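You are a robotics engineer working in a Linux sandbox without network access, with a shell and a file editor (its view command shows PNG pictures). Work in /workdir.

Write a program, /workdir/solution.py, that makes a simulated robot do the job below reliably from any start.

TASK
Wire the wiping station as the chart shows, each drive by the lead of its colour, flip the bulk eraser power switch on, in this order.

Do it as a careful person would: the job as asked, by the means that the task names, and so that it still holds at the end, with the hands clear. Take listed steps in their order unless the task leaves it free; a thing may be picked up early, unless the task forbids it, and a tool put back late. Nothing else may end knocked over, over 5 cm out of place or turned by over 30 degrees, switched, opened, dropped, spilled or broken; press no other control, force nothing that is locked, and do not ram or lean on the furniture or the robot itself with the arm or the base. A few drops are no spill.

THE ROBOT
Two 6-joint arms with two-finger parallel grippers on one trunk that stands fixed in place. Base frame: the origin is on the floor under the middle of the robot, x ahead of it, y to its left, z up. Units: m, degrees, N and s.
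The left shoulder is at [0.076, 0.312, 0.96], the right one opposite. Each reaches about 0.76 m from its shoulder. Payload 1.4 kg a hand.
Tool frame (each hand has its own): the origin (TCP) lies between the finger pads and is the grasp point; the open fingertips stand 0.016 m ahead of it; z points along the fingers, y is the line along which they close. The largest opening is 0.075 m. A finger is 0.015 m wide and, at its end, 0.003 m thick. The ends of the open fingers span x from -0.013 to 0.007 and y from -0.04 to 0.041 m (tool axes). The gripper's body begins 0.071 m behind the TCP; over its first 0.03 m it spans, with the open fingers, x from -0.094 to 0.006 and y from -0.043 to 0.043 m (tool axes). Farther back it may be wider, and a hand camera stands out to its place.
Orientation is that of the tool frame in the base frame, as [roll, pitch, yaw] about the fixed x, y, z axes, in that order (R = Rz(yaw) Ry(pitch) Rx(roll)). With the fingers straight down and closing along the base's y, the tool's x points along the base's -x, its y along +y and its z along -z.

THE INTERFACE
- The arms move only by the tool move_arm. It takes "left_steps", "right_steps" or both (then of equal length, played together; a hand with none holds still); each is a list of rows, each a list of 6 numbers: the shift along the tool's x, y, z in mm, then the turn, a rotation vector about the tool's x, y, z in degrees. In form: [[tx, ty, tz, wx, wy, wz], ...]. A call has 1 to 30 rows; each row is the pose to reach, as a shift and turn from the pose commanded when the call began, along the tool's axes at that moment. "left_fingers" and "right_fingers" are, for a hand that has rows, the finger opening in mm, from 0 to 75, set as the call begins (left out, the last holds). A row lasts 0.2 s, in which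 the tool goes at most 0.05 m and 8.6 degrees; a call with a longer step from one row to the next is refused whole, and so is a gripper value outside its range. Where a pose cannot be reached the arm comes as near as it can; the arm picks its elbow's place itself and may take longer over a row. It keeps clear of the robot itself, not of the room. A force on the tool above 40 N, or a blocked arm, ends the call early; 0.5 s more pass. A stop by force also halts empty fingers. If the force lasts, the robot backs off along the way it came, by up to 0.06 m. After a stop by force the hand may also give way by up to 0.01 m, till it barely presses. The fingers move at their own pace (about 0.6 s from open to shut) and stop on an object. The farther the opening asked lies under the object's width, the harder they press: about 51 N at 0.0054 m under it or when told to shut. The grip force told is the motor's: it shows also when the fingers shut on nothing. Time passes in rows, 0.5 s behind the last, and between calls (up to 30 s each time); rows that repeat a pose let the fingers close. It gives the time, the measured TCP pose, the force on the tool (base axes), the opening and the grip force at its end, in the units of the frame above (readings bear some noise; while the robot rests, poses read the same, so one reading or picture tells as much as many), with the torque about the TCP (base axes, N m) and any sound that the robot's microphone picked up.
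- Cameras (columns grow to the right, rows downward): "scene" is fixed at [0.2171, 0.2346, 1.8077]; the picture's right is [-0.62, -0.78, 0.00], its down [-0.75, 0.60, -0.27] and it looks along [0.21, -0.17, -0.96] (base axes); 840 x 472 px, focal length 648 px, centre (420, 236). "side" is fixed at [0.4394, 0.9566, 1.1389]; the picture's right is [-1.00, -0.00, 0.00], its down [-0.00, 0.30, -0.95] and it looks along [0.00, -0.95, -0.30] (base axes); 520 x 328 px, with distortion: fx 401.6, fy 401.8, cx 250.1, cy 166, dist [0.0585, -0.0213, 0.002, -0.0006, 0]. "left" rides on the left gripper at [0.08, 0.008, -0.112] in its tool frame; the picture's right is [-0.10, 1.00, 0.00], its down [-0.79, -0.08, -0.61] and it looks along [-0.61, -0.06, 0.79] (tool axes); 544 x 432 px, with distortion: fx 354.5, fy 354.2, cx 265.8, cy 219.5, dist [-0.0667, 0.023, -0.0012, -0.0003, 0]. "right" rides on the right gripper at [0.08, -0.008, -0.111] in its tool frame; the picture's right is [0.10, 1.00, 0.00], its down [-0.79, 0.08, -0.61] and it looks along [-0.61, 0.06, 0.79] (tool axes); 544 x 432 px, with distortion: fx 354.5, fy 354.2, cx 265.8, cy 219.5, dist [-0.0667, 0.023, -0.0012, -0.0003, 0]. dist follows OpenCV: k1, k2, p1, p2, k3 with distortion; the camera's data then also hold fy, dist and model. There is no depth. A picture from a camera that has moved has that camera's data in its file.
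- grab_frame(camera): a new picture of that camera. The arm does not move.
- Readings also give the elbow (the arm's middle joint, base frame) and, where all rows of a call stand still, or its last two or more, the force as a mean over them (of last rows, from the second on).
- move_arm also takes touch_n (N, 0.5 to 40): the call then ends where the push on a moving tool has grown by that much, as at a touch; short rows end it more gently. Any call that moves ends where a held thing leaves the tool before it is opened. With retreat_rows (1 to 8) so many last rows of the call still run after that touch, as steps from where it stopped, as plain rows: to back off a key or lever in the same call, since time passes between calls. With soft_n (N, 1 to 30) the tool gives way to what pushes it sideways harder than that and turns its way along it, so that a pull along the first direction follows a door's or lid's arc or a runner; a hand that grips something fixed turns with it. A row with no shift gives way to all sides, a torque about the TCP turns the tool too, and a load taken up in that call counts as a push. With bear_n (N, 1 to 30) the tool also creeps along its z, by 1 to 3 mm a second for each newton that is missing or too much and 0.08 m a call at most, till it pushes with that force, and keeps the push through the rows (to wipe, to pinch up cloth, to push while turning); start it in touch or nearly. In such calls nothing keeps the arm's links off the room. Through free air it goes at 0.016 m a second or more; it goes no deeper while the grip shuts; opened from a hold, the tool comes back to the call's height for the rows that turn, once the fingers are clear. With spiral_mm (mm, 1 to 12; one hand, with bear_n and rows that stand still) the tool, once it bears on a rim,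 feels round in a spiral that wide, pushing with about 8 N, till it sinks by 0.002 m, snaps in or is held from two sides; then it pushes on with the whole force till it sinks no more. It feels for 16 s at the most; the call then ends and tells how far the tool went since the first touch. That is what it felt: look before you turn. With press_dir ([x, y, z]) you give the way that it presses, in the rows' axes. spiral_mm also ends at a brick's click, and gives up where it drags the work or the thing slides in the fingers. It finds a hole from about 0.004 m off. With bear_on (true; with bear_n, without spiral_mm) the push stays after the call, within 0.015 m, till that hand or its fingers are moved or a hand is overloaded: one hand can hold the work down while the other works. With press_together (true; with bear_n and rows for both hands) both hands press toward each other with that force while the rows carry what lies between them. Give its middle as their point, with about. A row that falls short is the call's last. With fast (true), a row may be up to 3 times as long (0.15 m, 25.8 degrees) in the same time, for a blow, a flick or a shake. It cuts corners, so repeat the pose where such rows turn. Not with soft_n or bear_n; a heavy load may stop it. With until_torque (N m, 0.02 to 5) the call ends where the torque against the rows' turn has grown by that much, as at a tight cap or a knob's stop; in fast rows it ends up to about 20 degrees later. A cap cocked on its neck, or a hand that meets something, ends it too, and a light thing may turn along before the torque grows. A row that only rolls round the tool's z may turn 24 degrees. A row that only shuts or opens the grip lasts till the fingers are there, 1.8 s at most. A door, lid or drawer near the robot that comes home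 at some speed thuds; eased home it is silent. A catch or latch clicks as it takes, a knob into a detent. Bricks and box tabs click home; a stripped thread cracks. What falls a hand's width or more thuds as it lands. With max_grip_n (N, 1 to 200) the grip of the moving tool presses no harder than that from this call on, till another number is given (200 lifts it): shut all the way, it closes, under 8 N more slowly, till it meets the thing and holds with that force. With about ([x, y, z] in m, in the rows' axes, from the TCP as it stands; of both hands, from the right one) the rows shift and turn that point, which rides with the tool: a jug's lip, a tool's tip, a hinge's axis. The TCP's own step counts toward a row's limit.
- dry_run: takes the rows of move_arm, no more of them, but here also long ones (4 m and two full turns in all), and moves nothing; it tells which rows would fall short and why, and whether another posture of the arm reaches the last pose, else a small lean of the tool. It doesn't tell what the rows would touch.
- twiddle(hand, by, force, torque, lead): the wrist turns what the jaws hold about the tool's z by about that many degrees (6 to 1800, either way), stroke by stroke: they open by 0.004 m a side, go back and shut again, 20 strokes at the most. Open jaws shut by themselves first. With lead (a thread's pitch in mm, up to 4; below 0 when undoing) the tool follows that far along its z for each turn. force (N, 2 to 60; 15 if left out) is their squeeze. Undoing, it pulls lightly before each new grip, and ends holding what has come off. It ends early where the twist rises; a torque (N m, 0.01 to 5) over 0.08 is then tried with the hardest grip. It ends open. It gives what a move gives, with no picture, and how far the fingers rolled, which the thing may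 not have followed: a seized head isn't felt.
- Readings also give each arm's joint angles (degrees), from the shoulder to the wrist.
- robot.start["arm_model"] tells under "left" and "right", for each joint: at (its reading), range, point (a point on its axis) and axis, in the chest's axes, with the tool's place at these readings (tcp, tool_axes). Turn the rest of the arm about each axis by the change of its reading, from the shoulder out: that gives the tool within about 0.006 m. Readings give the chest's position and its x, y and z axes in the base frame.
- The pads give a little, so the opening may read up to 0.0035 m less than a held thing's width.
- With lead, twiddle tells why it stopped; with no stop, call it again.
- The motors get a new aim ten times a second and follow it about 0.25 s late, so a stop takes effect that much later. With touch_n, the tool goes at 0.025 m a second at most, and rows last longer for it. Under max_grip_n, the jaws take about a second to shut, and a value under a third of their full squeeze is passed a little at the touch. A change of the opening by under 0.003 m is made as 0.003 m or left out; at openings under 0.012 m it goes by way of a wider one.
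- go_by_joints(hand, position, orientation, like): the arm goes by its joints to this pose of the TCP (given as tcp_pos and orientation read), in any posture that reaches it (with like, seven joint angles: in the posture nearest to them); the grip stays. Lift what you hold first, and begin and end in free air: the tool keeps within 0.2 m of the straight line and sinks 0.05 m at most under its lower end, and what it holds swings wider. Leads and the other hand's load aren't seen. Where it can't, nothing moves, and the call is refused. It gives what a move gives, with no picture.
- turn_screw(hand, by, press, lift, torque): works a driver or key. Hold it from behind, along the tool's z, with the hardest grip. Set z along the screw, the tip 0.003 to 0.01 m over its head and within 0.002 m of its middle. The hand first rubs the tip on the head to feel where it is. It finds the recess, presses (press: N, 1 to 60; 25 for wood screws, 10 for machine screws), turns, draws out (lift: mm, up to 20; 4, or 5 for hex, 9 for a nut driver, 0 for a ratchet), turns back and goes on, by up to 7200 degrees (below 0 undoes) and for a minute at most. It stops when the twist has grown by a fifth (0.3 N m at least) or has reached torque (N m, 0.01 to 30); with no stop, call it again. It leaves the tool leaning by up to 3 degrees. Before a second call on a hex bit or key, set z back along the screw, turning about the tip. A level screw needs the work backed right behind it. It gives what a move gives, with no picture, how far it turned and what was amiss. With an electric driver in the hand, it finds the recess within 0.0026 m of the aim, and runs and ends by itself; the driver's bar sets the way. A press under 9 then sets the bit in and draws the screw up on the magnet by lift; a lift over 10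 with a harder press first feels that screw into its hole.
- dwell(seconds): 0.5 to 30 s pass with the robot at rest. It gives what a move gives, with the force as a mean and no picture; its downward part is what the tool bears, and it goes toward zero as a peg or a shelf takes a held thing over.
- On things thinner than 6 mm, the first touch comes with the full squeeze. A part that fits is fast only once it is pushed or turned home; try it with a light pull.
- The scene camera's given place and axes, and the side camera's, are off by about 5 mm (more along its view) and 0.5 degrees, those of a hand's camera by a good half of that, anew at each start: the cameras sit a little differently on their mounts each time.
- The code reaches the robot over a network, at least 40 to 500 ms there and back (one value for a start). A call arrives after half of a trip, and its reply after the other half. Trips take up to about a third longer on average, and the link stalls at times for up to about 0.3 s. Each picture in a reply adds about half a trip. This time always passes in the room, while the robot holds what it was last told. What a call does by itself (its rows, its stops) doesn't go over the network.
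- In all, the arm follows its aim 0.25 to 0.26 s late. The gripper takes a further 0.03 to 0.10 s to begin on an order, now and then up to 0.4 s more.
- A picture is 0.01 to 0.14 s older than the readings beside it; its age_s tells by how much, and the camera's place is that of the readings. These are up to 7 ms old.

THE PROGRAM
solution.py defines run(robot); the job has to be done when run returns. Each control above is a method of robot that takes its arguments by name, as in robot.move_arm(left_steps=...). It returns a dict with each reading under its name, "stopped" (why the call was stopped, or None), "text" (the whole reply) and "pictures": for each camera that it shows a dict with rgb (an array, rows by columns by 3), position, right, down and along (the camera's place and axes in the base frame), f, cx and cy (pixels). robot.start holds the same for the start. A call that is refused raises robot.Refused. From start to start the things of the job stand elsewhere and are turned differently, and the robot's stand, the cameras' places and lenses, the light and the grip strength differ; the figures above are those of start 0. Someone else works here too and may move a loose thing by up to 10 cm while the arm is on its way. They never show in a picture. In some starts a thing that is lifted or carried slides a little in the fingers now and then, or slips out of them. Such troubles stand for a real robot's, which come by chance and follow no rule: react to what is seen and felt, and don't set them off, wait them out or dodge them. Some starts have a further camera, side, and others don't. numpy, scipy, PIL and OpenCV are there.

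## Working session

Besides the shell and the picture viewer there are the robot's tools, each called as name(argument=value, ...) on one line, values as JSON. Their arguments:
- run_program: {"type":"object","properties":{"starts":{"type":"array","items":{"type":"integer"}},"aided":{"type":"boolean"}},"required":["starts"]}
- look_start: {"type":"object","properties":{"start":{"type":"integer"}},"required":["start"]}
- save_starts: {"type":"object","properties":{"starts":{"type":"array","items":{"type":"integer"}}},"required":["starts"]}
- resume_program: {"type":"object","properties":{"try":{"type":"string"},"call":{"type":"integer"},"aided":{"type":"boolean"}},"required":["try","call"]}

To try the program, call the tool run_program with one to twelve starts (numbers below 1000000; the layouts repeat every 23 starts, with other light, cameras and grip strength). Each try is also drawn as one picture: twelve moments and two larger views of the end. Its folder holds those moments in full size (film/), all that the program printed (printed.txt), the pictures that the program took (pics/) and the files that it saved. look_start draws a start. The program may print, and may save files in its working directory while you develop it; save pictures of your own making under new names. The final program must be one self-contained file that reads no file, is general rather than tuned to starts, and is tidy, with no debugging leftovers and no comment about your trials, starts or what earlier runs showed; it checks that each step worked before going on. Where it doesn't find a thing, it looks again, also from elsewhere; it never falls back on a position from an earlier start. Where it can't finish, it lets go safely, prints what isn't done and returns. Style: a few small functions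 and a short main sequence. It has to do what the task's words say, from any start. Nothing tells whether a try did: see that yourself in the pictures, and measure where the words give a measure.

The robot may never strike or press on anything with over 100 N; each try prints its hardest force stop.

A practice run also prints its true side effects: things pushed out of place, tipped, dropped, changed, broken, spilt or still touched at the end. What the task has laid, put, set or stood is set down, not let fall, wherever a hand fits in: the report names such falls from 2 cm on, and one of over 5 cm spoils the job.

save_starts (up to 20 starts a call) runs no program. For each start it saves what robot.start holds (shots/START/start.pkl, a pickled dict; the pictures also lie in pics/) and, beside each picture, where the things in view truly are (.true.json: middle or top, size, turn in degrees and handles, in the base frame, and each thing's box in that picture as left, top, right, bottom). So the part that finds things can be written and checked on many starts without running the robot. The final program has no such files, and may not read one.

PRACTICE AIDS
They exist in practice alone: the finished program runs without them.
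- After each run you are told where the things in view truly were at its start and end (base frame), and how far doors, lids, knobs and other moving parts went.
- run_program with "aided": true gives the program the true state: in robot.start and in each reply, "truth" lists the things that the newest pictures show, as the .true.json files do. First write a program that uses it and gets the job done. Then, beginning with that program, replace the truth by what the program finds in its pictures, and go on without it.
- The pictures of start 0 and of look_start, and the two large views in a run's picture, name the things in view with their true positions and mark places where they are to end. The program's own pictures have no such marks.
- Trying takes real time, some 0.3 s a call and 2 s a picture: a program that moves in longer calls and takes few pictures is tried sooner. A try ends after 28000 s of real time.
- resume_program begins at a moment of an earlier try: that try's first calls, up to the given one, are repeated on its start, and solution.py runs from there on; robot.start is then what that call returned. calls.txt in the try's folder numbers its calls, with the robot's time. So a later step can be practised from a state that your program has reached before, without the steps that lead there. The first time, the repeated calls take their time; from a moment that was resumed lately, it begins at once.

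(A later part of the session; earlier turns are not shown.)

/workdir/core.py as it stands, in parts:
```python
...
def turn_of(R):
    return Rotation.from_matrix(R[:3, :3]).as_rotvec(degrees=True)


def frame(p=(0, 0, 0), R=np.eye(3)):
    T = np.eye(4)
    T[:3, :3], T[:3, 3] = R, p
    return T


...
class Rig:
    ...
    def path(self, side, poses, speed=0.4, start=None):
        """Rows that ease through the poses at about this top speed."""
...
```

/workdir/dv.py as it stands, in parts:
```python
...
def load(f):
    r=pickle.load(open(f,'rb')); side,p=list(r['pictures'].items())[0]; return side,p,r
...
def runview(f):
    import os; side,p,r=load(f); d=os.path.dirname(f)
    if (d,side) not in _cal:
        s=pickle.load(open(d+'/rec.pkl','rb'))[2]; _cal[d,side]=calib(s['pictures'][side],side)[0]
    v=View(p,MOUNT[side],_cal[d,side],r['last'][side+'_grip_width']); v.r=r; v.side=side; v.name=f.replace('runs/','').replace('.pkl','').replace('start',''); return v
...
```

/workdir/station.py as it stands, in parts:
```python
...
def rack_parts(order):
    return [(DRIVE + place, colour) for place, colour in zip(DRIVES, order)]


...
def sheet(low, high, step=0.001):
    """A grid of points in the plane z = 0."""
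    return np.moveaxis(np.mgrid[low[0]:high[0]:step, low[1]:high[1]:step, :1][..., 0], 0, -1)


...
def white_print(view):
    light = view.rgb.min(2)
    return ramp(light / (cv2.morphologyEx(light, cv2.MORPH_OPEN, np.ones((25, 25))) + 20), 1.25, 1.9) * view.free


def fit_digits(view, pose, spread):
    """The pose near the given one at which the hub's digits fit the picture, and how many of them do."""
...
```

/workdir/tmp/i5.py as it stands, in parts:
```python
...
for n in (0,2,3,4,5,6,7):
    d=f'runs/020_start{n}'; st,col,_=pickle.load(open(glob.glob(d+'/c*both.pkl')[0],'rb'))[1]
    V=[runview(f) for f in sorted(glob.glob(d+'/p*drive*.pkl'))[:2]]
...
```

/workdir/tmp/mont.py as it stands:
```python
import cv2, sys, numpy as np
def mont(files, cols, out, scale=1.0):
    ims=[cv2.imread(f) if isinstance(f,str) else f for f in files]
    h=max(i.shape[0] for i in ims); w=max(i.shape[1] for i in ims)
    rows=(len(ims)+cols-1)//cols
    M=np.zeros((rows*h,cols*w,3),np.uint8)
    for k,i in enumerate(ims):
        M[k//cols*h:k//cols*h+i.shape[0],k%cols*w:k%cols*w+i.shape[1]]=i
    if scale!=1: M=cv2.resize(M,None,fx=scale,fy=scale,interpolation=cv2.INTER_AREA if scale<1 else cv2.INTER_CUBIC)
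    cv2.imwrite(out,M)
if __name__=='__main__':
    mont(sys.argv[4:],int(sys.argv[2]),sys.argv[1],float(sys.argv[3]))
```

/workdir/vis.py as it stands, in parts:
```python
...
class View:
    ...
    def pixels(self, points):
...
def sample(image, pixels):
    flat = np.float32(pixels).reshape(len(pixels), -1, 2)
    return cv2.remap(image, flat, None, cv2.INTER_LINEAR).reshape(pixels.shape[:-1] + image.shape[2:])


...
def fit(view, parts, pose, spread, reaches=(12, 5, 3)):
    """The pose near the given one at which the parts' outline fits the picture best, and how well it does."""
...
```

```bash
cd /workdir && cat devx.py dv.py solution.py tmp/fake.py tmp/show.py tmp/ins.sh; ls tmp runs
```

```text
import sys, pickle, time, numpy as np, cv2
np.set_printoptions(precision=4, suppress=True, linewidth=170)
def tolog(): sys.stdout=open('log.txt','w',buffering=1)
class Rec:
    """wraps the robot: records replies, logs calls"""
    def __init__(s,robot,verbose=True):
        s.r=robot; s.start=robot.start; s.Refused=robot.Refused; s.last=robot.start; s.n=0; s.t0=time.time(); s.verbose=verbose; s.tag=''; s.truth=[]
        s.f=open('rec.pkl','wb'); pickle.dump(('start',{},robot.start),s.f)
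    def __getattr__(s,name):
        def call(**k):
            r=getattr(s.r,name)(**k); s.n+=1
            pickle.dump((name,k,r),s.f); s.f.flush()
            if 'left_tcp_pos' in r:
                s.last=r
                if s.verbose or r['stopped'] or r.get('heard'):
                    hs=[h for h in ('left','right') if h+'_steps' in k or k.get('hand')==h]
                    print(f"  #{s.n} {name[:4]} t={r['t']} ({time.time()-s.t0:.0f}s)",*[f"{h[0]}:{r[h+'_tcp_pos']} w={r[h+'_grip_width']} F={r[h+'_ft_force']}" for h in hs],r['stopped'] or '',r.get('heard') or '')
            if name=='grab_frame':
                tr=r.get('truth') or []; s.truth=tr['things'] if isinstance(tr,dict) else tr
                pickle.dump(dict(r,last={a:b for a,b in s.last.items() if a!='pictures'},tag=s.tag),open(f"p{s.n:03d}{s.tag}.pkl",'wb'))
            return r
        return call
    def snap(s,cam,tag=''):
        s.tag='_'+cam[0]+tag; r=s.grab_frame(camera=cam); s.tag=''; return r
    def plugs(s,col): return [t for t in s.truth if t['name']==col+' drive plug']
    def near(s,col,T):
        P=s.plugs(col)
        if not P: return ''
        t=min(P,key=lambda t:np.linalg.norm(t['centre']-T[:3,3])); return f"TRUE {t['centre']} y{(t['yaw']-90+90)%180-90:.0f} t{t['tilt']}"
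    def check(s,name,arms,*rest):
        print('CHECK',name,s.n); pickle.dump(({k:v for k,v in arms.__dict__.items() if k not in('robot','state')},rest),open(f'c{s.n:03d}_{name}.pkl','wb'))
def restore(cls,rb,f):
    d,rest=pickle.load(open(f,'rb')); a=cls.__new__(cls); a.__dict__.update(d); a.robot=rb; a.state=rb.start; return (a,*rest)
import pickle,sys,glob,json,time
sys.path.insert(0,'/workdir/tmp')
from vis import *
from mont import mont
np.set_printoptions(precision=4,suppress=True,linewidth=170)
MOUNT={'left':frame([.08,.008,-.1115],rot(-28.4137,-31.3697,91.7637)),'right':frame([.08,-.008,-.1115],rot(-30.543,-27.7075,81.0959))}
def startview(n,side):
    s=pickle.load(open(f'/workdir/shots/{n}/start.pkl','rb')); return View(s['pictures'][side],MOUNT[side])
def load(f):
    r=pickle.load(open(f,'rb')); side,p=list(r['pictures'].items())[0]; return side,p,r
class Draw:
    def __init__(s,v,k=2,gamma=1): s.v=v; s.k=k; s.im=cv2.resize(((np.clip(v.rgb,0,255)[::-1,::-1,::-1]/255)**gamma*255).astype('u1'),None,fx=k,fy=k,interpolation=cv2.INTER_CUBIC)
    def uv(s,u): return (np.array(s.v.rgb.shape[1::-1])-.5-np.asarray(u))*s.k-.5
    def dots(s,U,c=(255,0,255),r=1):
        for u in s.uv(U).reshape(-1,2): cv2.circle(s.im,tuple(int(a) for a in np.clip(u*16,-1e6,1e6)),int(r*16),c,-1,cv2.LINE_AA,4)
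        return s
    def line(s,U,c=(255,0,255),closed=False): cv2.polylines(s.im,[np.int32(s.uv(U)*16)],closed,c,1,cv2.LINE_AA,4); return s
    def crop(s,u,w,h):
        c=s.uv(u); s.im=cv2.getRectSubPix(s.im,(w,h),(float(int(c[0]))+.5,float(int(c[1]))+.5)); return s
    def text(s,t,y=14):
        cv2.putText(s.im,t,(3,y),0,.45,(0,0,0),3); cv2.putText(s.im,t,(3,y),0,.45,(0,255,255),1); return s
def drawfit(d,parts,pose,c=(255,0,255)):
    ends,n,w,col=outline(d.v,parts,pose)
    for e in ends: d.dots(d.v.pixels(at(pose,e.mean(0))),c,1.2)
    return d
def bundle(views,poses,partsf,P,Psig,spread,reaches=(8,6,4,3,3,2,2),groups=None,verbose=False):
    """joint fit of shape params P (parts=partsf(P,i)) and per-group pose changes"""
    P0=np.array(P,float); P=P0.copy(); Psig=np.array(Psig,float); spread=np.array(spread,float); groups=groups or list(range(len(views))); G=max(groups)+1
    X=np.zeros((G,6)); k=len(P)
    for reach in reaches:
        H=np.diag(np.r_[1/Psig**2,np.tile(1/spread**2,G)]); g=H@np.r_[P0-P,-X.ravel()]; rs=[]
        for i,v in enumerate(views):
            x=X[groups[i]]; T=moved(poses[i],x); parts=partsf(P,i); ends,n,w,col=outline(v,parts,T)
            if len(ends)<3: continue
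            tab=evidence(v,T,ends,n,col,reach/40); s=np.arange(-40,41)*reach/40
            j=(tab*np.exp(-.5*(s/reach*1.5)**2)).argmax(1); d=s[j]; w=w*tab[np.arange(len(j)),j]**2*(abs(j-40)<38)/(1+(d/(reach/3))**2)*2
            V=np.concatenate([p[0] for p in parts]); m=ends.mean(1)
            # barycentric of mids on vertex pairs
            W=np.zeros((len(m),len(V))); o=0; best=np.full(len(m),9.)
            for c,_ in parts:
                for a in range(len(c)):
                    e=c-c[a]; L=(e**2).sum(1)+1e-15; t=((m-c[a])@e.T/L).clip(0,1); dist=norm(c[a]+t[...,None]*e-m[:,None],axis=2); b=dist.argmin(1); db=dist.min(1)
                    for q in np.where(db<best)[0]: best[q]=db[q]; W[q]=0; W[q,o+a]+=1-t[q,b[q]]; W[q,o+b[q]]+=t[q,b[q]]
                o+=len(c)
            f=lambda P,x:(v.pixels(at(moved(poses[i],x),W@np.concatenate([p[0] for p in partsf(P,i)])))*n).sum(1)
            f0=f(P,x); J=np.zeros((len(m),k+6*G))
            for a in range(k): J[:,a]=(f(P+np.eye(k)[a]*1e-5,x)-f0)/1e-5
            for a in range(6): J[:,k+6*groups[i]+a]=(f(P,x+np.eye(6)[a]*1e-5)-f0)/1e-5
            H+=J.T@(J*w[:,None]); g+=J.T@(w*d); rs+=list(d)
        dx=np.linalg.solve(H,g); P+=dx[:k]; X+=dx[k:].reshape(G,6)
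        if verbose: print(reach,len(rs),np.median(np.abs(rs)).round(2),(P*1000).round(2))
    return P,X,[moved(T,X[g]) for T,g in zip(poses,groups)]
def calib(pic,side,w=.075):
    v=View(pic,MOUNT[side]); v.free[330:]=0
    T,q=fit(v,fingers(w),v.hand,[.003,.003,.004,.3,.3,.3],(25,8,3)); return inv(v.hand)@T,q
_cal={}
def runview(f):
    import os; side,p,r=load(f); d=os.path.dirname(f)
    if (d,side) not in _cal:
        s=pickle.load(open(d+'/rec.pkl','rb'))[2]; _cal[d,side]=calib(s['pictures'][side],side)[0]
    v=View(p,MOUNT[side],_cal[d,side],r['last'][side+'_grip_width']); v.r=r; v.side=side; v.name=f.replace('runs/','').replace('.pkl','').replace('start',''); return v
def merged(fa):
    import re
    n=int(re.search(r'p(\d+)_',fa).group(1)); fb=glob.glob(fa.replace(f'p{n:03d}',f'p{n+2:03d}').replace('A.pkl','B.pkl'))[0]
    shut,view=runview(fa),runview(fb)
    both,fill=shut.free*view.free>0,shut.free>view.free
    view.rgb[fill],view.free[fill]=shut.rgb[fill]*view.rgb[both].mean(0)/shut.rgb[both].mean(0),1
    return view
def recs(d):
    F=open(d+'/rec.pkl','rb')
    while 1:
        try: yield pickle.load(F)
        except EOFError: return
def posed(r,k): return frame(r[k+'_tcp_pos'],Rotation.from_euler('xyz',r[k+'_orientation'],degrees=True).as_matrix())
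def commands(d):
    """call number -> (side -> list of commanded poses), reply"""
    aim={}; out={}
    for n,(name,k,r) in enumerate(recs(d)):
        rows={}
        if name=='go_by_joints': aim[k['hand']]=frame(k['position'],Rotation.from_euler('xyz',k['orientation'],degrees=True).as_matrix())
        for s in SIDES:
            if s+'_steps' in k:
                rows[s]=[aim[s]@frame(np.array(x[:3])/1000,rot(x[3:])) for x in k[s+'_steps']]; aim[s]=rows[s][-1]
        out[n]=rows,r
    return out
import sys
sys.path.insert(0,'/workdir')
from job import *
from devx import *
def run(robot):
    import os; n=int(os.getcwd().split('start')[-1])
    tolog(); rb=Rec(robot); arms=Arms(rb); leave_start(arms); st=Station()
    for side in SIDES: st.survey(arms,side)
    todo=list(COLOURS); sides=list(SIDES[::1-2*(n%2)])
    while todo and arms.state['t']<float(os.environ.get("TMAX",190)):
        side,plan=pick_lead(arms,st,todo,sides)
        if not take_first(arms,side,plan): return
        rb.check('first',arms,st,plan.colour,side)
        if not catch(arms,side,plan.colour,LEAN): return
        rb.check('both',arms,st,plan.colour,side)
        if not connect(arms,st,plan.colour): return
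        todo.remove(plan.colour); rb.snap('scene','done'); rb.check('done',arms,st,plan.colour,side)
    switch_on(arms,st)
"""kinematic dry run of solution.py with canned pictures and stubbed close-up vision"""
import sys,os,pickle,glob,traceback; sys.path.insert(0,'/workdir')
import numpy as np, solution, devx
M=sys.modules.get('job',solution)
from core import *
devx.tolog=solution.tolog=lambda:None
SRC=sys.argv[1] if len(sys.argv)>1 else '4'
class Fake:
    class Refused(Exception): pass
    def __init__(s):
        s.start=pickle.load(open(f'/workdir/runs/019_start{SRC}/rec.pkl','rb'))[2]; s.t=0; s.w={k:.075 for k in SIDES}; s.heard=None; s.k=0
        s.T={k:frame(s.start[k+'_tcp_pos'],Rotation.from_euler('xyz',s.start[k+'_orientation'],degrees=True).as_matrix()) for k in SIDES}
        s.mount={k:inv(s.T[k])@M.placed(s.start['pictures'][k]) for k in SIDES}
    def read(s):
        r=dict(t=round(s.t,1),stopped=None,text='',heard=s.heard); s.heard=None
        for k in SIDES:
            T=s.T[k].copy(); T[2,3]+=max(.74-at(T,[0,0,.016])[2],0)
            r.update({k+'_tcp_pos':T[:3,3].round(4).tolist(),k+'_orientation':Rotation.from_matrix(T[:3,:3]).as_euler('xyz',degrees=True).tolist(),k+'_grip_width':s.w[k],k+'_ft_force':[0,0,0]})
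        return r
    def go_by_joints(s,**k): s.t+=.7; return s.read()
    def dwell(s,seconds): s.t+=seconds; return s.read()
    def move_arm(s,fast=True,**kw):
        where=' < '.join(f.name+':'+str(f.lineno) for f in traceback.extract_stack()[::-1] if f.name not in('move_arm','call','play','move','together','<module>'))[:70]
        for k in SIDES:
            if k+'_steps' in kw:
                rows=np.array(kw[k+'_steps']); assert 1<=len(rows)<=30 and np.isfinite(rows).all(),where
                P=[s.T[k]]+[s.T[k]@frame(r[:3]/1000,rot(r[3:])) for r in rows]
                assert all(norm(a[:3,3]-b[:3,3])<.15 and norm(turn_of(inv(a)@b))<25.8 for a,b in zip(P,P[1:])),where
                m=min(slack(k,T) for T in P)
                if m<5: print('LOW SLACK',k,round(m,1),where)
                s.T[k]=P[-1]
                if 'seat' in where: s.heard='snap'
                if 'land' in where or 'draw_back' in where: s.z=s.T[k][2,3]
            if k+'_fingers' in kw: s.w[k]=kw[k+'_fingers']/1000 or (.002 if s.T[k][2,3]<.77 else .016 if 'catch' in where or 'unplug' in where else 0)
        s.t+=.6+.2*len(rows); return s.read()
    def grab_frame(s,camera):
        if camera=='scene': return dict(pictures={})
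        f=[f.name for f in traceback.extract_stack()]; tag='survey' if 'survey' in f else 'over'
        if tag=='survey' and s.T[camera][2,3]>1.03: tag='chart'
        d=SRC if tag!='over' else {'left':'4','right':'5'}[camera]
        g=sorted(glob.glob(f'/workdir/runs/019_start{d}/p*_{camera[0]}{tag}{"A" if s.w[camera]<.03 else "B"}.pkl')) or glob.glob(f'/workdir/runs/019_start4/p*_{camera[0]}{tag}B.pkl')
        p=dict(pickle.load(open(g[0],'rb'))['pictures'][camera])
        if not('survey' in f or 'look_past_fingers' in f):
            C=s.T[camera]@s.mount[camera]; p.update(position=C[:3,3],right=C[:3,0],down=C[:3,1],along=C[:3,2])
        return dict(pictures={camera:p})
dice=np.random.default_rng(1); hang=[None]
def find_hanging(view,colour,guess,far):
    if far>.03 and np.allclose(guess[:3,:3],np.eye(3)): return frame(guess[:3,3]+dice.normal(0,.01,3),rot(0,0,dice.uniform(0,180))),2
    return guess.copy(),2
M.find_hanging=find_hanging; M.find_held=lambda v:M.HELD; M.find_plug.dbg=(1,1); M.aim_pinch=lambda v,p:p.pose
M.refit_rack=lambda v,r,o:r; M.refit_rack.dbg=0; M.refit_hub=lambda v,h,f,p:h; M.refit_hub.dbg=0
_miss=M.Plugging.miss; M.Plugging.miss=lambda p:np.array([.004,0,-.004 if getattr(p,'dragged',0) else 0]); _db=M.Plugging.draw_back
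def db(p): _db(p); p.dragged=1
M.Plugging.draw_back=db
os.makedirs('/tmp/fake_start'+SRC,exist_ok=True); os.chdir('/tmp/fake_start'+SRC)
devx.Rec.__init__.__defaults__=(False,)
f=Fake(); solution.run(f); print('t',f.t)
import sys,pickle,cv2,glob,numpy as np
sys.path.insert(0,'/workdir/tmp')
from mont import mont
def img(f,flip=True):
    r=pickle.load(open(f,'rb')); k,p=list(r['pictures'].items())[0]; im=p['rgb'][...,::-1]
    if flip and k in('left','right'): im=im[::-1,::-1]
    im=im.copy()
    if k=='scene': im=cv2.resize(im,(544,306),interpolation=cv2.INTER_AREA)
    cv2.putText(im,f.replace('runs/','').replace('.pkl',''),(3,14),0,.5,(0,0,0),3); cv2.putText(im,f.replace('runs/','').replace('.pkl',''),(3,14),0,.5,(0,255,255),1)
    return im
if __name__=='__main__':
    mont([img(f) for f in sys.argv[3:]],int(sys.argv[1]),'/workdir/tmp/a.png',float(sys.argv[2]))
#!/bin/bash
# compact insertion log
for d in "$@"; do echo "== $d"; grep -v '^  #' $d/log.txt | awk '/refit/{r=$3" "$4; gsub(/np.int64|[(),]/,"",r); split(r,a," "); q=sprintf("q%.2f %s",a[1],a[2])} /(drive|hub) (land|drag|seat) miss/{l=$0; sub(/.*TRUE/,"T",l); if($2=="land"){L=$1" land "q; T=l; t=$0; sub(/.*trim/,"trim",t); sub(/TRUE.*/,"",t)} else {m=$0; sub(/trim.*/,"",m); print m, q, l}} /depths/{m=$0; sub(/.*miss/,"miss",m); d=$0; sub(/miss.*/,"",d); n=split(d,a,/[][ ]+/); print "  ",L,m,"d",a[n-1],t,T} /SEAT|  held|switch/{print}' | tr -s ' ' | sed 's/\[ /[/g; s/ \]/]/g' | cut -c1-150; done
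runs:
003_start0
004_start4
005_start4
006_start1
006_start2
007_start1
007_start2
008_start4
009_start4
009_start7
010_start4
011_start4
012_start4
013_start4
014_start4
015_start4
016_start1
016_start3
016_start4
016_start6
017_start0
017_start1
017_start10
017_start11
017_start2
017_start3
017_start4
017_start5
017_start6
017_start7
017_start8
017_start9
018_start2
018_start3
019_start0
019_start1
019_start2
019_start3
019_start4
019_start5
019_start6
019_start7
020_start0
020_start1
020_start2
020_start3
020_start4
020_start5
020_start6
020_start7
021_start0
021_start1
021_start2
021_start3
021_start4
021_start5
021_start6
021_start7

tmp:
a.png
b.png
c.png
c1.py
d.png
dims.pkl
dims.py
f1.py
fake.py
g1.py
g2.py
g3.py
g4.py
h1.py
i1.py
i2.py
i3.py
i4.py
i5.py
i6.py
i7.py
ins.sh
j1.py
job_020.py
k1.py
k2.py
l1.py
l2.py
l3.py
m1.py
mont.py
p1.py
p2.py
p3.py
plugs.pkl
r1.py
r2.py
r3.py
rect.py
s1.py
s2.py
s3.py
s4.py
s5.py
show.py
st.pkl
t.py
zoom.py
```

View /workdir/start0/pics/000_scene.png

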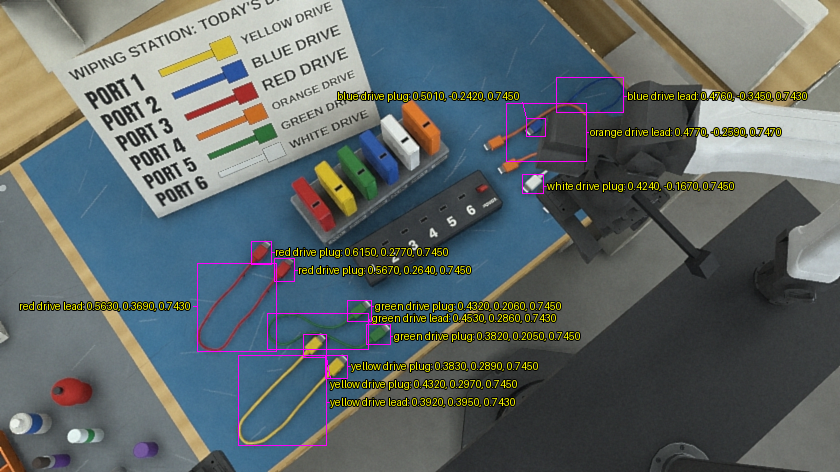

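```bash
cd /workdir && ls runs/021_start4 | tr '\n' ' '; echo; ls runs/021_start*/p*hub*.pkl | wc -l; python3 tmp/show.py 3 1 $(ls runs/021_start4/p*hub*.pkl | head -3) $(ls runs/021_start7/p*hub*.pkl | head -3) && echo ok
```

```text
c043_first.pkl c051_both.pkl calls.txt film film.png log.txt p005_lsurveyA.pkl p007_lsurveyB.pkl p009_lchartA.pkl p011_lchartB.pkl p014_rsurveyA.pkl p016_rsurveyB.pkl p019_loverA.pkl p021_loverB.pkl p023_lhover.pkl p028_lup.pkl p033_rhang.pkl p035_rhang.pkl p037_rhang.pkl p040_rheld.pkl p042_lswapped.pkl p046_lhang.pkl p048_lhang.pkl p051_lheld.pkl p054_ldrivenear.pkl p056_ldrivenear.pkl p058_ldriveland.pkl p060_ldriveland.pkl p062_ldrivedrag.pkl p064_ldriveseat.pkl p067_lleft.pkl p071_rhubnear.pkl p073_rhubnear.pkl p075_rhubland.pkl p077_rhubland.pkl p079_rhubland.pkl p081_rhubland.pkl p083_rhubdrag.pkl p085_rhubland.pkl p087_rhubseat.pkl p089_rhubnear.pkl p091_rhubnear.pkl p093_rhubland.pkl p095_rhubland.pkl p097_rhubdrag.pkl p099_rhubland.pkl p101_rhubland.pkl p103_rhubland.pkl p105_rhubdrag.pkl p107_rhubnear.pkl p109_rhubnear.pkl p111_rhubland.pkl p113_rhubland.pkl p115_rhubdrag.pkl p117_rhubland.pkl p119_rhubdrag.pkl p121_rhubland.pkl p123_rhubdrag.pkl p125_rhubland.pkl pics printed.txt rec.pkl solution.py 
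143
ok
```

View /workdir/tmp/a.png

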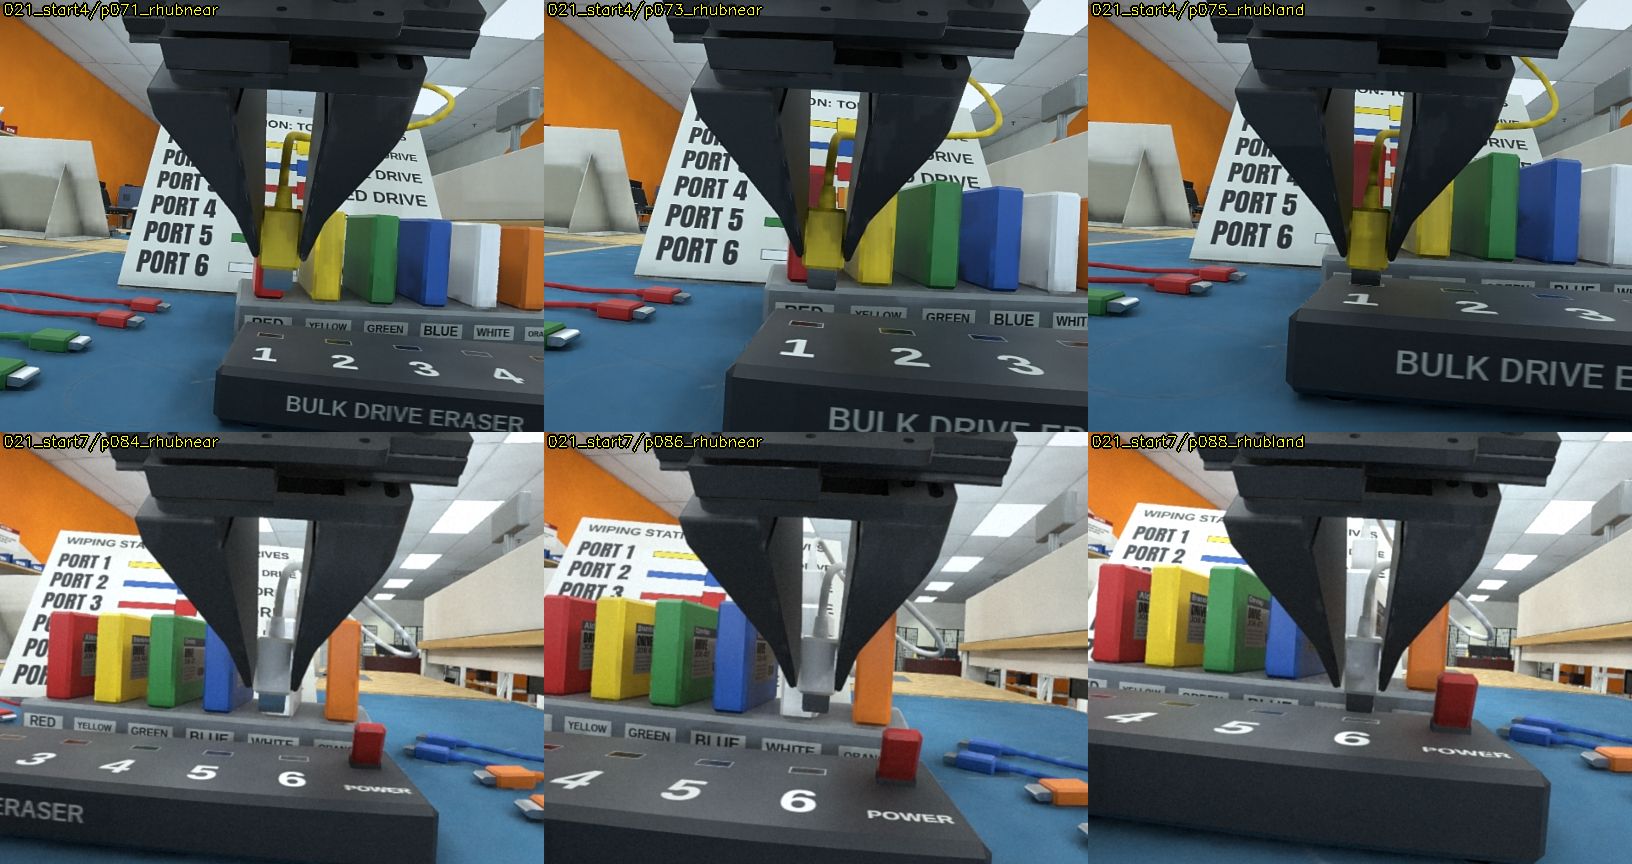

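```bash
cd /workdir && cat > tmp/n1.py <<'EOF'
import sys; sys.path.insert(0,'/workdir')
from dv import *
from job import *
import job
def refit_hub2(view, hub, face, port, spread=[0.005, 0.005, 0.005, 1.5, 0.5, 1.5]):
    near = abs(FACE[0, :, 1] - port[1]) < 0.06
    corner, ink, found = FACE[0, near][0], white_print(view), []
    around = sheet(corner - [0.025, 0.018, 0], FACE[-1, near][-1] + [0.025, 0.018, 0])
    stencil = face[:, near] - face[:, near].mean()
    for dz in at(inv(hub), view.eye[:3, 3])[2] * (1 - np.exp(np.arange(-0.5, 0.5, 0.025))):
        shown = sample(ink, view.pixels(at(hub, around + [0, 0, dz])))
        match = cv2.matchTemplate(shown, stencil, cv2.TM_CCORR) / np.sqrt(cv2.matchTemplate(shown**2, np.ones_like(stencil), cv2.TM_CCORR) + 50) / norm(stencil)
        _, score, _, (y, x) = cv2.minMaxLoc(match)
        found.append((score, *(around[x, y] - corner + [0, 0, dz])))
    score, *shift = max(found)
    hub, digits = fit_digits(view, hub @ frame(shift), spread)
    return hub, score, digits
for s in sys.argv[1:]:
    d=f'runs/021_start{s}'
    cks=sorted(glob.glob(d+'/c*both.pkl'))
    for f in sorted(glob.glob(d+'/p*hub*.pkl')):
        n=int(f.split('/p')[1][:3]); ck=[c for c in cks if int(c.split('/c')[1][:3])<n][-1]
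        dd,(st,col,_)=pickle.load(open(ck,'rb')); st0=pickle.load(open(cks[0],'rb'))[1][0]
        v=runview(f); side=v.side; port=PORTS[st.ports.index(col)]
        t=time.time(); rack,q=fit(v,rack_parts(st.drives),st0.rack[side],[.008]*3+[2]*3,(40,20,8,3)); t1=time.time()-t
        viaR=rack@inv(st0.rack[side])@st0.hub[side]
        t=time.time(); hub,sc,dg=refit_hub2(v,st0.hub[side],st0.face[side],port); t2=time.time()-t
        P=frame(port); e=inv(viaR@P)@hub@P; o=inv(st0.hub[side]@P)@hub@P
        print(v.name[4:],col,f'q{q:.2f} sc{sc:.2f} d{dg}','vsRack',(e[:3,3]*1000).round(1),turn_of(e).round(1),'vsSurvey',(o[:3,3]*1000).round(1),turn_of(o).round(1))
print(t1,t2)
EOF
python3 tmp/n1.py 4 7 | tr -s ' ' | cut -c1-170
```

```text
4/p071_rhubnear yellow q0.98 sc0.76 d4 vsRack [-1.3 1.1 0.7] [0.1 0.1 0. ] vsSurvey [ 5. -1.4 2.5] [-0.7 0. -0.3]
4/p073_rhubnear yellow q0.92 sc0.74 d3 vsRack [-2.3 -0. 0.7] [0.2 0. 0.5] vsSurvey [ 3.4 -1.2 2.7] [-0.9 0. -0.2]
4/p075_rhubland yellow q0.98 sc0.64 d2 vsRack [-2.9 0.7 0.7] [ 0.1 -0.2 0.6] vsSurvey [ 1.3 -1.2 1.2] [-1. 0. 0.3]
4/p077_rhubland yellow q1.03 sc0.65 d2 vsRack [-2.4 0.6 0.7] [ 0.2 -0.3 0.8] vsSurvey [ 3.2 -2.5 1.2] [-0.9 0. 0.3]
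4/p079_rhubland yellow q1.00 sc0.66 d3 vsRack [-3.2 0.7 1.1] [ 0.1 -0.2 0.9] vsSurvey [ 1.5 -1.1 1.4] [-0.9 0. 0.6]
4/p081_rhubland yellow q1.02 sc0.65 d2 vsRack [-3.9 0.6 1.1] [ 0.2 -0.2 0.7] vsSurvey [ 1.9 -1.6 1.8] [-0.8 0. 0.1]
4/p083_rhubdrag yellow q1.04 sc0.63 d3 vsRack [-2.8 0.3 0.9] [ 0. -0.2 0.6] vsSurvey [ 3. -1.9 0.8] [-1.1 0. 0.1]
4/p085_rhubland yellow q1.03 sc0.65 d3 vsRack [-3. 0.4 0.8] [ 0.1 -0.1 0.6] vsSurvey [ 0.9 -0.6 1.4] [-1. 0. 0.2]
4/p087_rhubseat yellow q1.01 sc0.66 d3 vsRack [-2.9 0.9 0.9] [0.2 0.1 0.6] vsSurvey [ 3.7 -2.2 2.7] [-0.9 0. 0. ]
4/p089_rhubnear yellow q1.01 sc0.77 d3 vsRack [-3.4 0.6 0.8] [0.3 0.1 1. ] vsSurvey [ 3.7 -1.6 5. ] [-0.5 0. 0.2]
4/p091_rhubnear yellow q0.96 sc0.73 d3 vsRack [-4.1 -0. 1. ] [0.2 0.1 0.9] vsSurvey [ 1.3 -1.5 2.5] [-0.9 0. 0.2]
4/p093_rhubland yellow q0.97 sc0.67 d2 vsRack [-3. 0.8 0.7] [ 0.2 -0.1 0.9] vsSurvey [ 2.2 -1.8 1.9] [-0.9 0. 0.5]
4/p095_rhubland yellow q0.99 sc0.67 d2 vsRack [-3. 0.8 0.7] [ 0.2 -0.2 0.7] vsSurvey [ 2.3 -2.5 1.8] [-0.9 0. 0.3]
4/p097_rhubdrag yellow q0.98 sc0.63 d2 vsRack [-2.8 0.5 0.8] [ 0.2 -0.4 0.7] vsSurvey [ 2.8 -2.7 1.1] [-1. 0. 0.3]
4/p099_rhubland yellow q1.01 sc0.66 d2 vsRack [-3.2 0.7 0.6] [ 0.3 -0.3 0.8] vsSurvey [ 0.9 -1.3 1.8] [-0.8 0. 0.5]
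4/p101_rhubland yellow q1.00 sc0.66 d2 vsRack [-2.6 0.6 0.6] [ 0.2 -0.4 0.6] vsSurvey [ 2.8 -2.5 1.6] [-0.9 0. 0.2]
4/p103_rhubland yellow q0.99 sc0.67 d2 vsRack [-3. 0.6 0.6] [ 0.2 -0.4 0.7] vsSurvey [ 2.7 -2.7 1.6] [-0.9 0. 0.2]
4/p105_rhubdrag yellow q0.98 sc0.63 d2 vsRack [-2.9 0.6 0.7] [ 0.2 -0.3 0.8] vsSurvey [ 2.7 -2.3 1.4] [-0.9 0. 0.4]
4/p107_rhubnear yellow q0.97 sc0.72 d3 vsRack [-3.3 0.4 0.5] [ 0.2 -0.1 0.6] vsSurvey [ 2. -1.7 3.2] [-0.9 0. -0.1]
4/p109_rhubnear yellow q0.95 sc0.71 d2 vsRack [-3.8 0.4 0.9] [0.2 0.1 0.9] vsSurvey [ 0.7 -2.2 2.4] [-0.9 0. 0.5]
4/p111_rhubland yellow q0.89 sc0.62 d2 vsRack [-5.5 -0.2 0.3] [ 0.1 -0.3 1.4] vsSurvey [ 0.9 -1.9 1.4] [-1. 0. 0.4]
4/p113_rhubland yellow q0.97 sc0.67 d2 vsRack [-3.5 0.5 0.4] [ 0.1 -0.2 0.6] vsSurvey [ 0.5 -1.6 1.7] [-1. 0. 0.3]
4/p115_rhubdrag yellow q0.95 sc0.61 d2 vsRack [-4. 0.5 0.8] [ 0.1 -0.3 0.6] vsSurvey [ 1.4 -2.3 1.3] [-1. 0. 0.2]
4/p117_rhubland yellow q0.99 sc0.65 d2 vsRack [-4. 0.5 0.7] [ 0.2 -0.3 0.9] vsSurvey [ 1.1 -2.3 1.6] [-0.9 0. 0.4]
4/p119_rhubdrag yellow q1.00 sc0.62 d2 vsRack [-3.9 0.7 0.7] [ 0.2 -0.4 0.8] vsSurvey [ 1.4 -2.3 1.2] [-1. 0. 0.4]
4/p121_rhubland yellow q0.97 sc0.66 d2 vsRack [-3.5 0.8 0.3] [ 0.3 -0.4 1. ] vsSurvey [ 1.7 -2.3 1.7] [-0.9 0. 0.5]
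4/p123_rhubdrag yellow q1.01 sc0.63 d2 vsRack [-3.3 0.8 0.8] [ 0.2 -0.4 0.8] vsSurvey [ 2.1 -2.3 1.2] [-1. 0. 0.4]
4/p125_rhubland yellow q0.91 sc0.68 d2 vsRack [-4.6 -0. 0.2] [ 0.2 -0.4 1.5] vsSurvey [ 1.9 -1.6 1.5] [-0.9 0. 0.4]
7/p084_rhubnear white q0.94 sc0.56 d4 vsRack [ 1.1 0.2 -0.7] [0.1 0.6 0.3] vsSurvey [-10.4 -10.9 11.9] [-1.9 -0. -0.3]
7/p086_rhubnear white q0.91 sc0.54 d2 vsRack [ 0.8 0.9 -0.9] [0.5 0.7 0.6] vsSurvey [-11. -12.6 10.3] [-1.9 -0. 0.5]
7/p088_rhubland white q0.99 sc0.46 d3 vsRack [ 0.6 0.3 -0.4] [ 0.1 0.6 -0.1] vsSurvey [-13.5 -12.2 8.9] [-2.2 -0. -0.4]
7/p090_rhubland white q1.01 sc0.44 d3 vsRack [ 1. 0.4 -0.2] [0.1 0.7 0. ] vsSurvey [-14. -10.7 9.4] [-2.1 -0. -0.2]
7/p092_rhubdrag white q1.01 sc0.41 d3 vsRack [ 1.6 0.9 -0.1] [0.2 0.7 0.6] vsSurvey [-12.6 -11.5 9.5] [-1.9 -0. 0.3]
7/p094_rhubland white q1.03 sc0.43 d3 vsRack [ 2.1 0.9 -0.5] [0.3 0.7 0.8] vsSurvey [-12.4 -11.2 9.2] [-2. -0. 0.4]
7/p096_rhubland white q1.03 sc0.45 d3 vsRack [ 2.2 0.9 -0.6] [0.3 0.6 1. ] vsSurvey [-12.2 -11.7 9.1] [-1.9 -0. 0.6]
7/p098_rhubdrag white q1.05 sc0.41 d3 vsRack [ 1.5 0.9 -0.1] [0.2 0.7 0.6] vsSurvey [-12.7 -11.6 9.2] [-1.9 -0. 0.3]
7/p100_rhubland white q1.02 sc0.44 d3 vsRack [ 2.3 0.9 -0.7] [0.2 0.5 1. ] vsSurvey [-12.1 -11.1 8.9] [-1.9 -0. 0.6]
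7/p102_rhubdrag white q1.04 sc0.40 d3 vsRack [ 1.2 0.5 -0. ] [0.1 0.6 0.1] vsSurvey [-12.9 -11.5 9.7] [-1.9 -0. -0.3]
7/p104_rhubnear white q0.94 sc0.58 d4 vsRack [ 1.2 0.3 -0.7] [0.1 0.2 0.3] vsSurvey [-11.9 -8. 12.5] [-1.8 -0. -0.2]
7/p106_rhubnear white q1.04 sc0.55 d3 vsRack [ 1.5 0.5 -0.8] [0.3 0.8 0.6] vsSurvey [-10.1 -12.3 11.2] [-1.9 -0. -0. ]
7/p108_rhubland white q0.98 sc0.46 d3 vsRack [ 1.9 0.8 -0.6] [0.3 0.6 0.8] vsSurvey [-12.9 -11. 8.5] [-2. -0. 0.5]
7/p110_rhubland white q1.03 sc0.43 d3 vsRack [ 1.9 0.8 -0.4] [0.2 0.6 0.7] vsSurvey [-13.4 -9.8 9.2] [-2. -0. 0.5]
7/p112_rhubdrag white q1.04 sc0.40 d3 vsRack [ 1.6 0.9 -0. ] [0.2 0.7 0.8] vsSurvey [-12.4 -11.2 9.5] [-1.8 -0. 0.5]
7/p114_rhubland white q1.04 sc0.43 d3 vsRack [ 1.5 0.5 -0.3] [0.1 0.6 0.5] vsSurvey [-12.9 -11.8 9.4] [-2. -0. 0.]
7/p116_rhubdrag white q1.04 sc0.42 d3 vsRack [ 1.3 0.8 -0. ] [0.1 0.6 0.5] vsSurvey [-12.3 -11.6 9.1] [-1.8 -0. 0.2]
7/p118_rhubland white q1.03 sc0.43 d3 vsRack [ 1.7 0.7 -0.5] [0.1 0.5 0.6] vsSurvey [-12.6 -11.5 9.4] [-1.9 -0. 0.2]
7/p120_rhubdrag white q1.04 sc0.41 d3 vsRack [0.8 0.4 0. ] [ 0. 0.6 -0.2] vsSurvey [-13.4 -11.6 9.2] [-1.9 -0. -0.5]
7/p122_rhubland white q1.05 sc0.42 d3 vsRack [0.6 0.2 0.2] [0.1 0.9 0. ] vsSurvey [-13.4 -12.2 9.3] [-2.1 -0. -0.4]
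7/p124_rhubdrag white q1.03 sc0.41 d3 vsRack [ 1.5 0.7 -0. ] [0.2 0.6 0.6] vsSurvey [-12.8 -11.5 9.1] [-1.8 -0. 0.2]
7/p126_rhubnear white q0.94 sc0.55 d3 vsRack [ 0.5 0.5 -0.7] [0.2 0.5 0.4] vsSurvey [-12.4 -7.9 13.3] [-1.8 -0. 0. ]
7/p128_rhubnear white q1.02 sc0.51 d3 vsRack [ 0.5 0.4 -0.5] [0.2 1. 0.2] vsSurvey [-11.5 -13.2 11.1] [-2.1 -0. -0.4]
7/p130_rhubland white q1.03 sc0.44 d3 vsRack [ 0. 0.1 -0.2] [ 0. 0.7 -0.3] vsSurvey [-14. -13.2 9.1] [-2.2 -0. -0.7]
7/p132_rhubland white q1.02 sc0.41 d3 vsRack [ 0.7 0.4 -0.4] [ 0.1 0.6 -0.1] vsSurvey [-13.8 -12.5 9.3] [-2.1 -0. -0.6]
7/p134_rhubdrag white q1.03 sc0.39 d3 vsRack [1.7 0.9 0. ] [0.2 0.7 0.5] vsSurvey [-13.3 -11.5 9.3] [-1.9 -0. 0.1]
7/p136_rhubland white q1.02 sc0.41 d3 vsRack [ 0.5 0.5 -0.3] [0.2 0.8 0. ] vsSurvey [-13.9 -12. 9.4] [-2. -0. -0.4]
7/p138_rhubdrag white q1.04 sc0.39 d3 vsRack [1.2 0.6 0.1] [0.2 0.8 0.1] vsSurvey [-13.4 -11.8 9.3] [-1.9 -0. -0.3]
7/p140_rhubland white q1.03 sc0.40 d3 vsRack [ 0.9 0.6 -0.5] [0.2 0.6 0.2] vsSurvey [-13.6 -12.1 9.3] [-2. -0. -0.2]
7/p142_rhubland white q1.03 sc0.41 d3 vsRack [ 0.8 0.3 -0.5] [ 0.1 0.6 -0.1] vsSurvey [-14.4 -11.5 9.3] [-2.1 -0. -0.5]
7/p144_rhubdrag white q0.99 sc0.37 d3 vsRack [ 0.6 0.6 -0. ] [ 0.2 0.7 -0.1] vsSurvey [-13.5 -11.7 9.5] [-1.9 -0. -0.4]
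0.061429738998413086 0.10119080543518066
```

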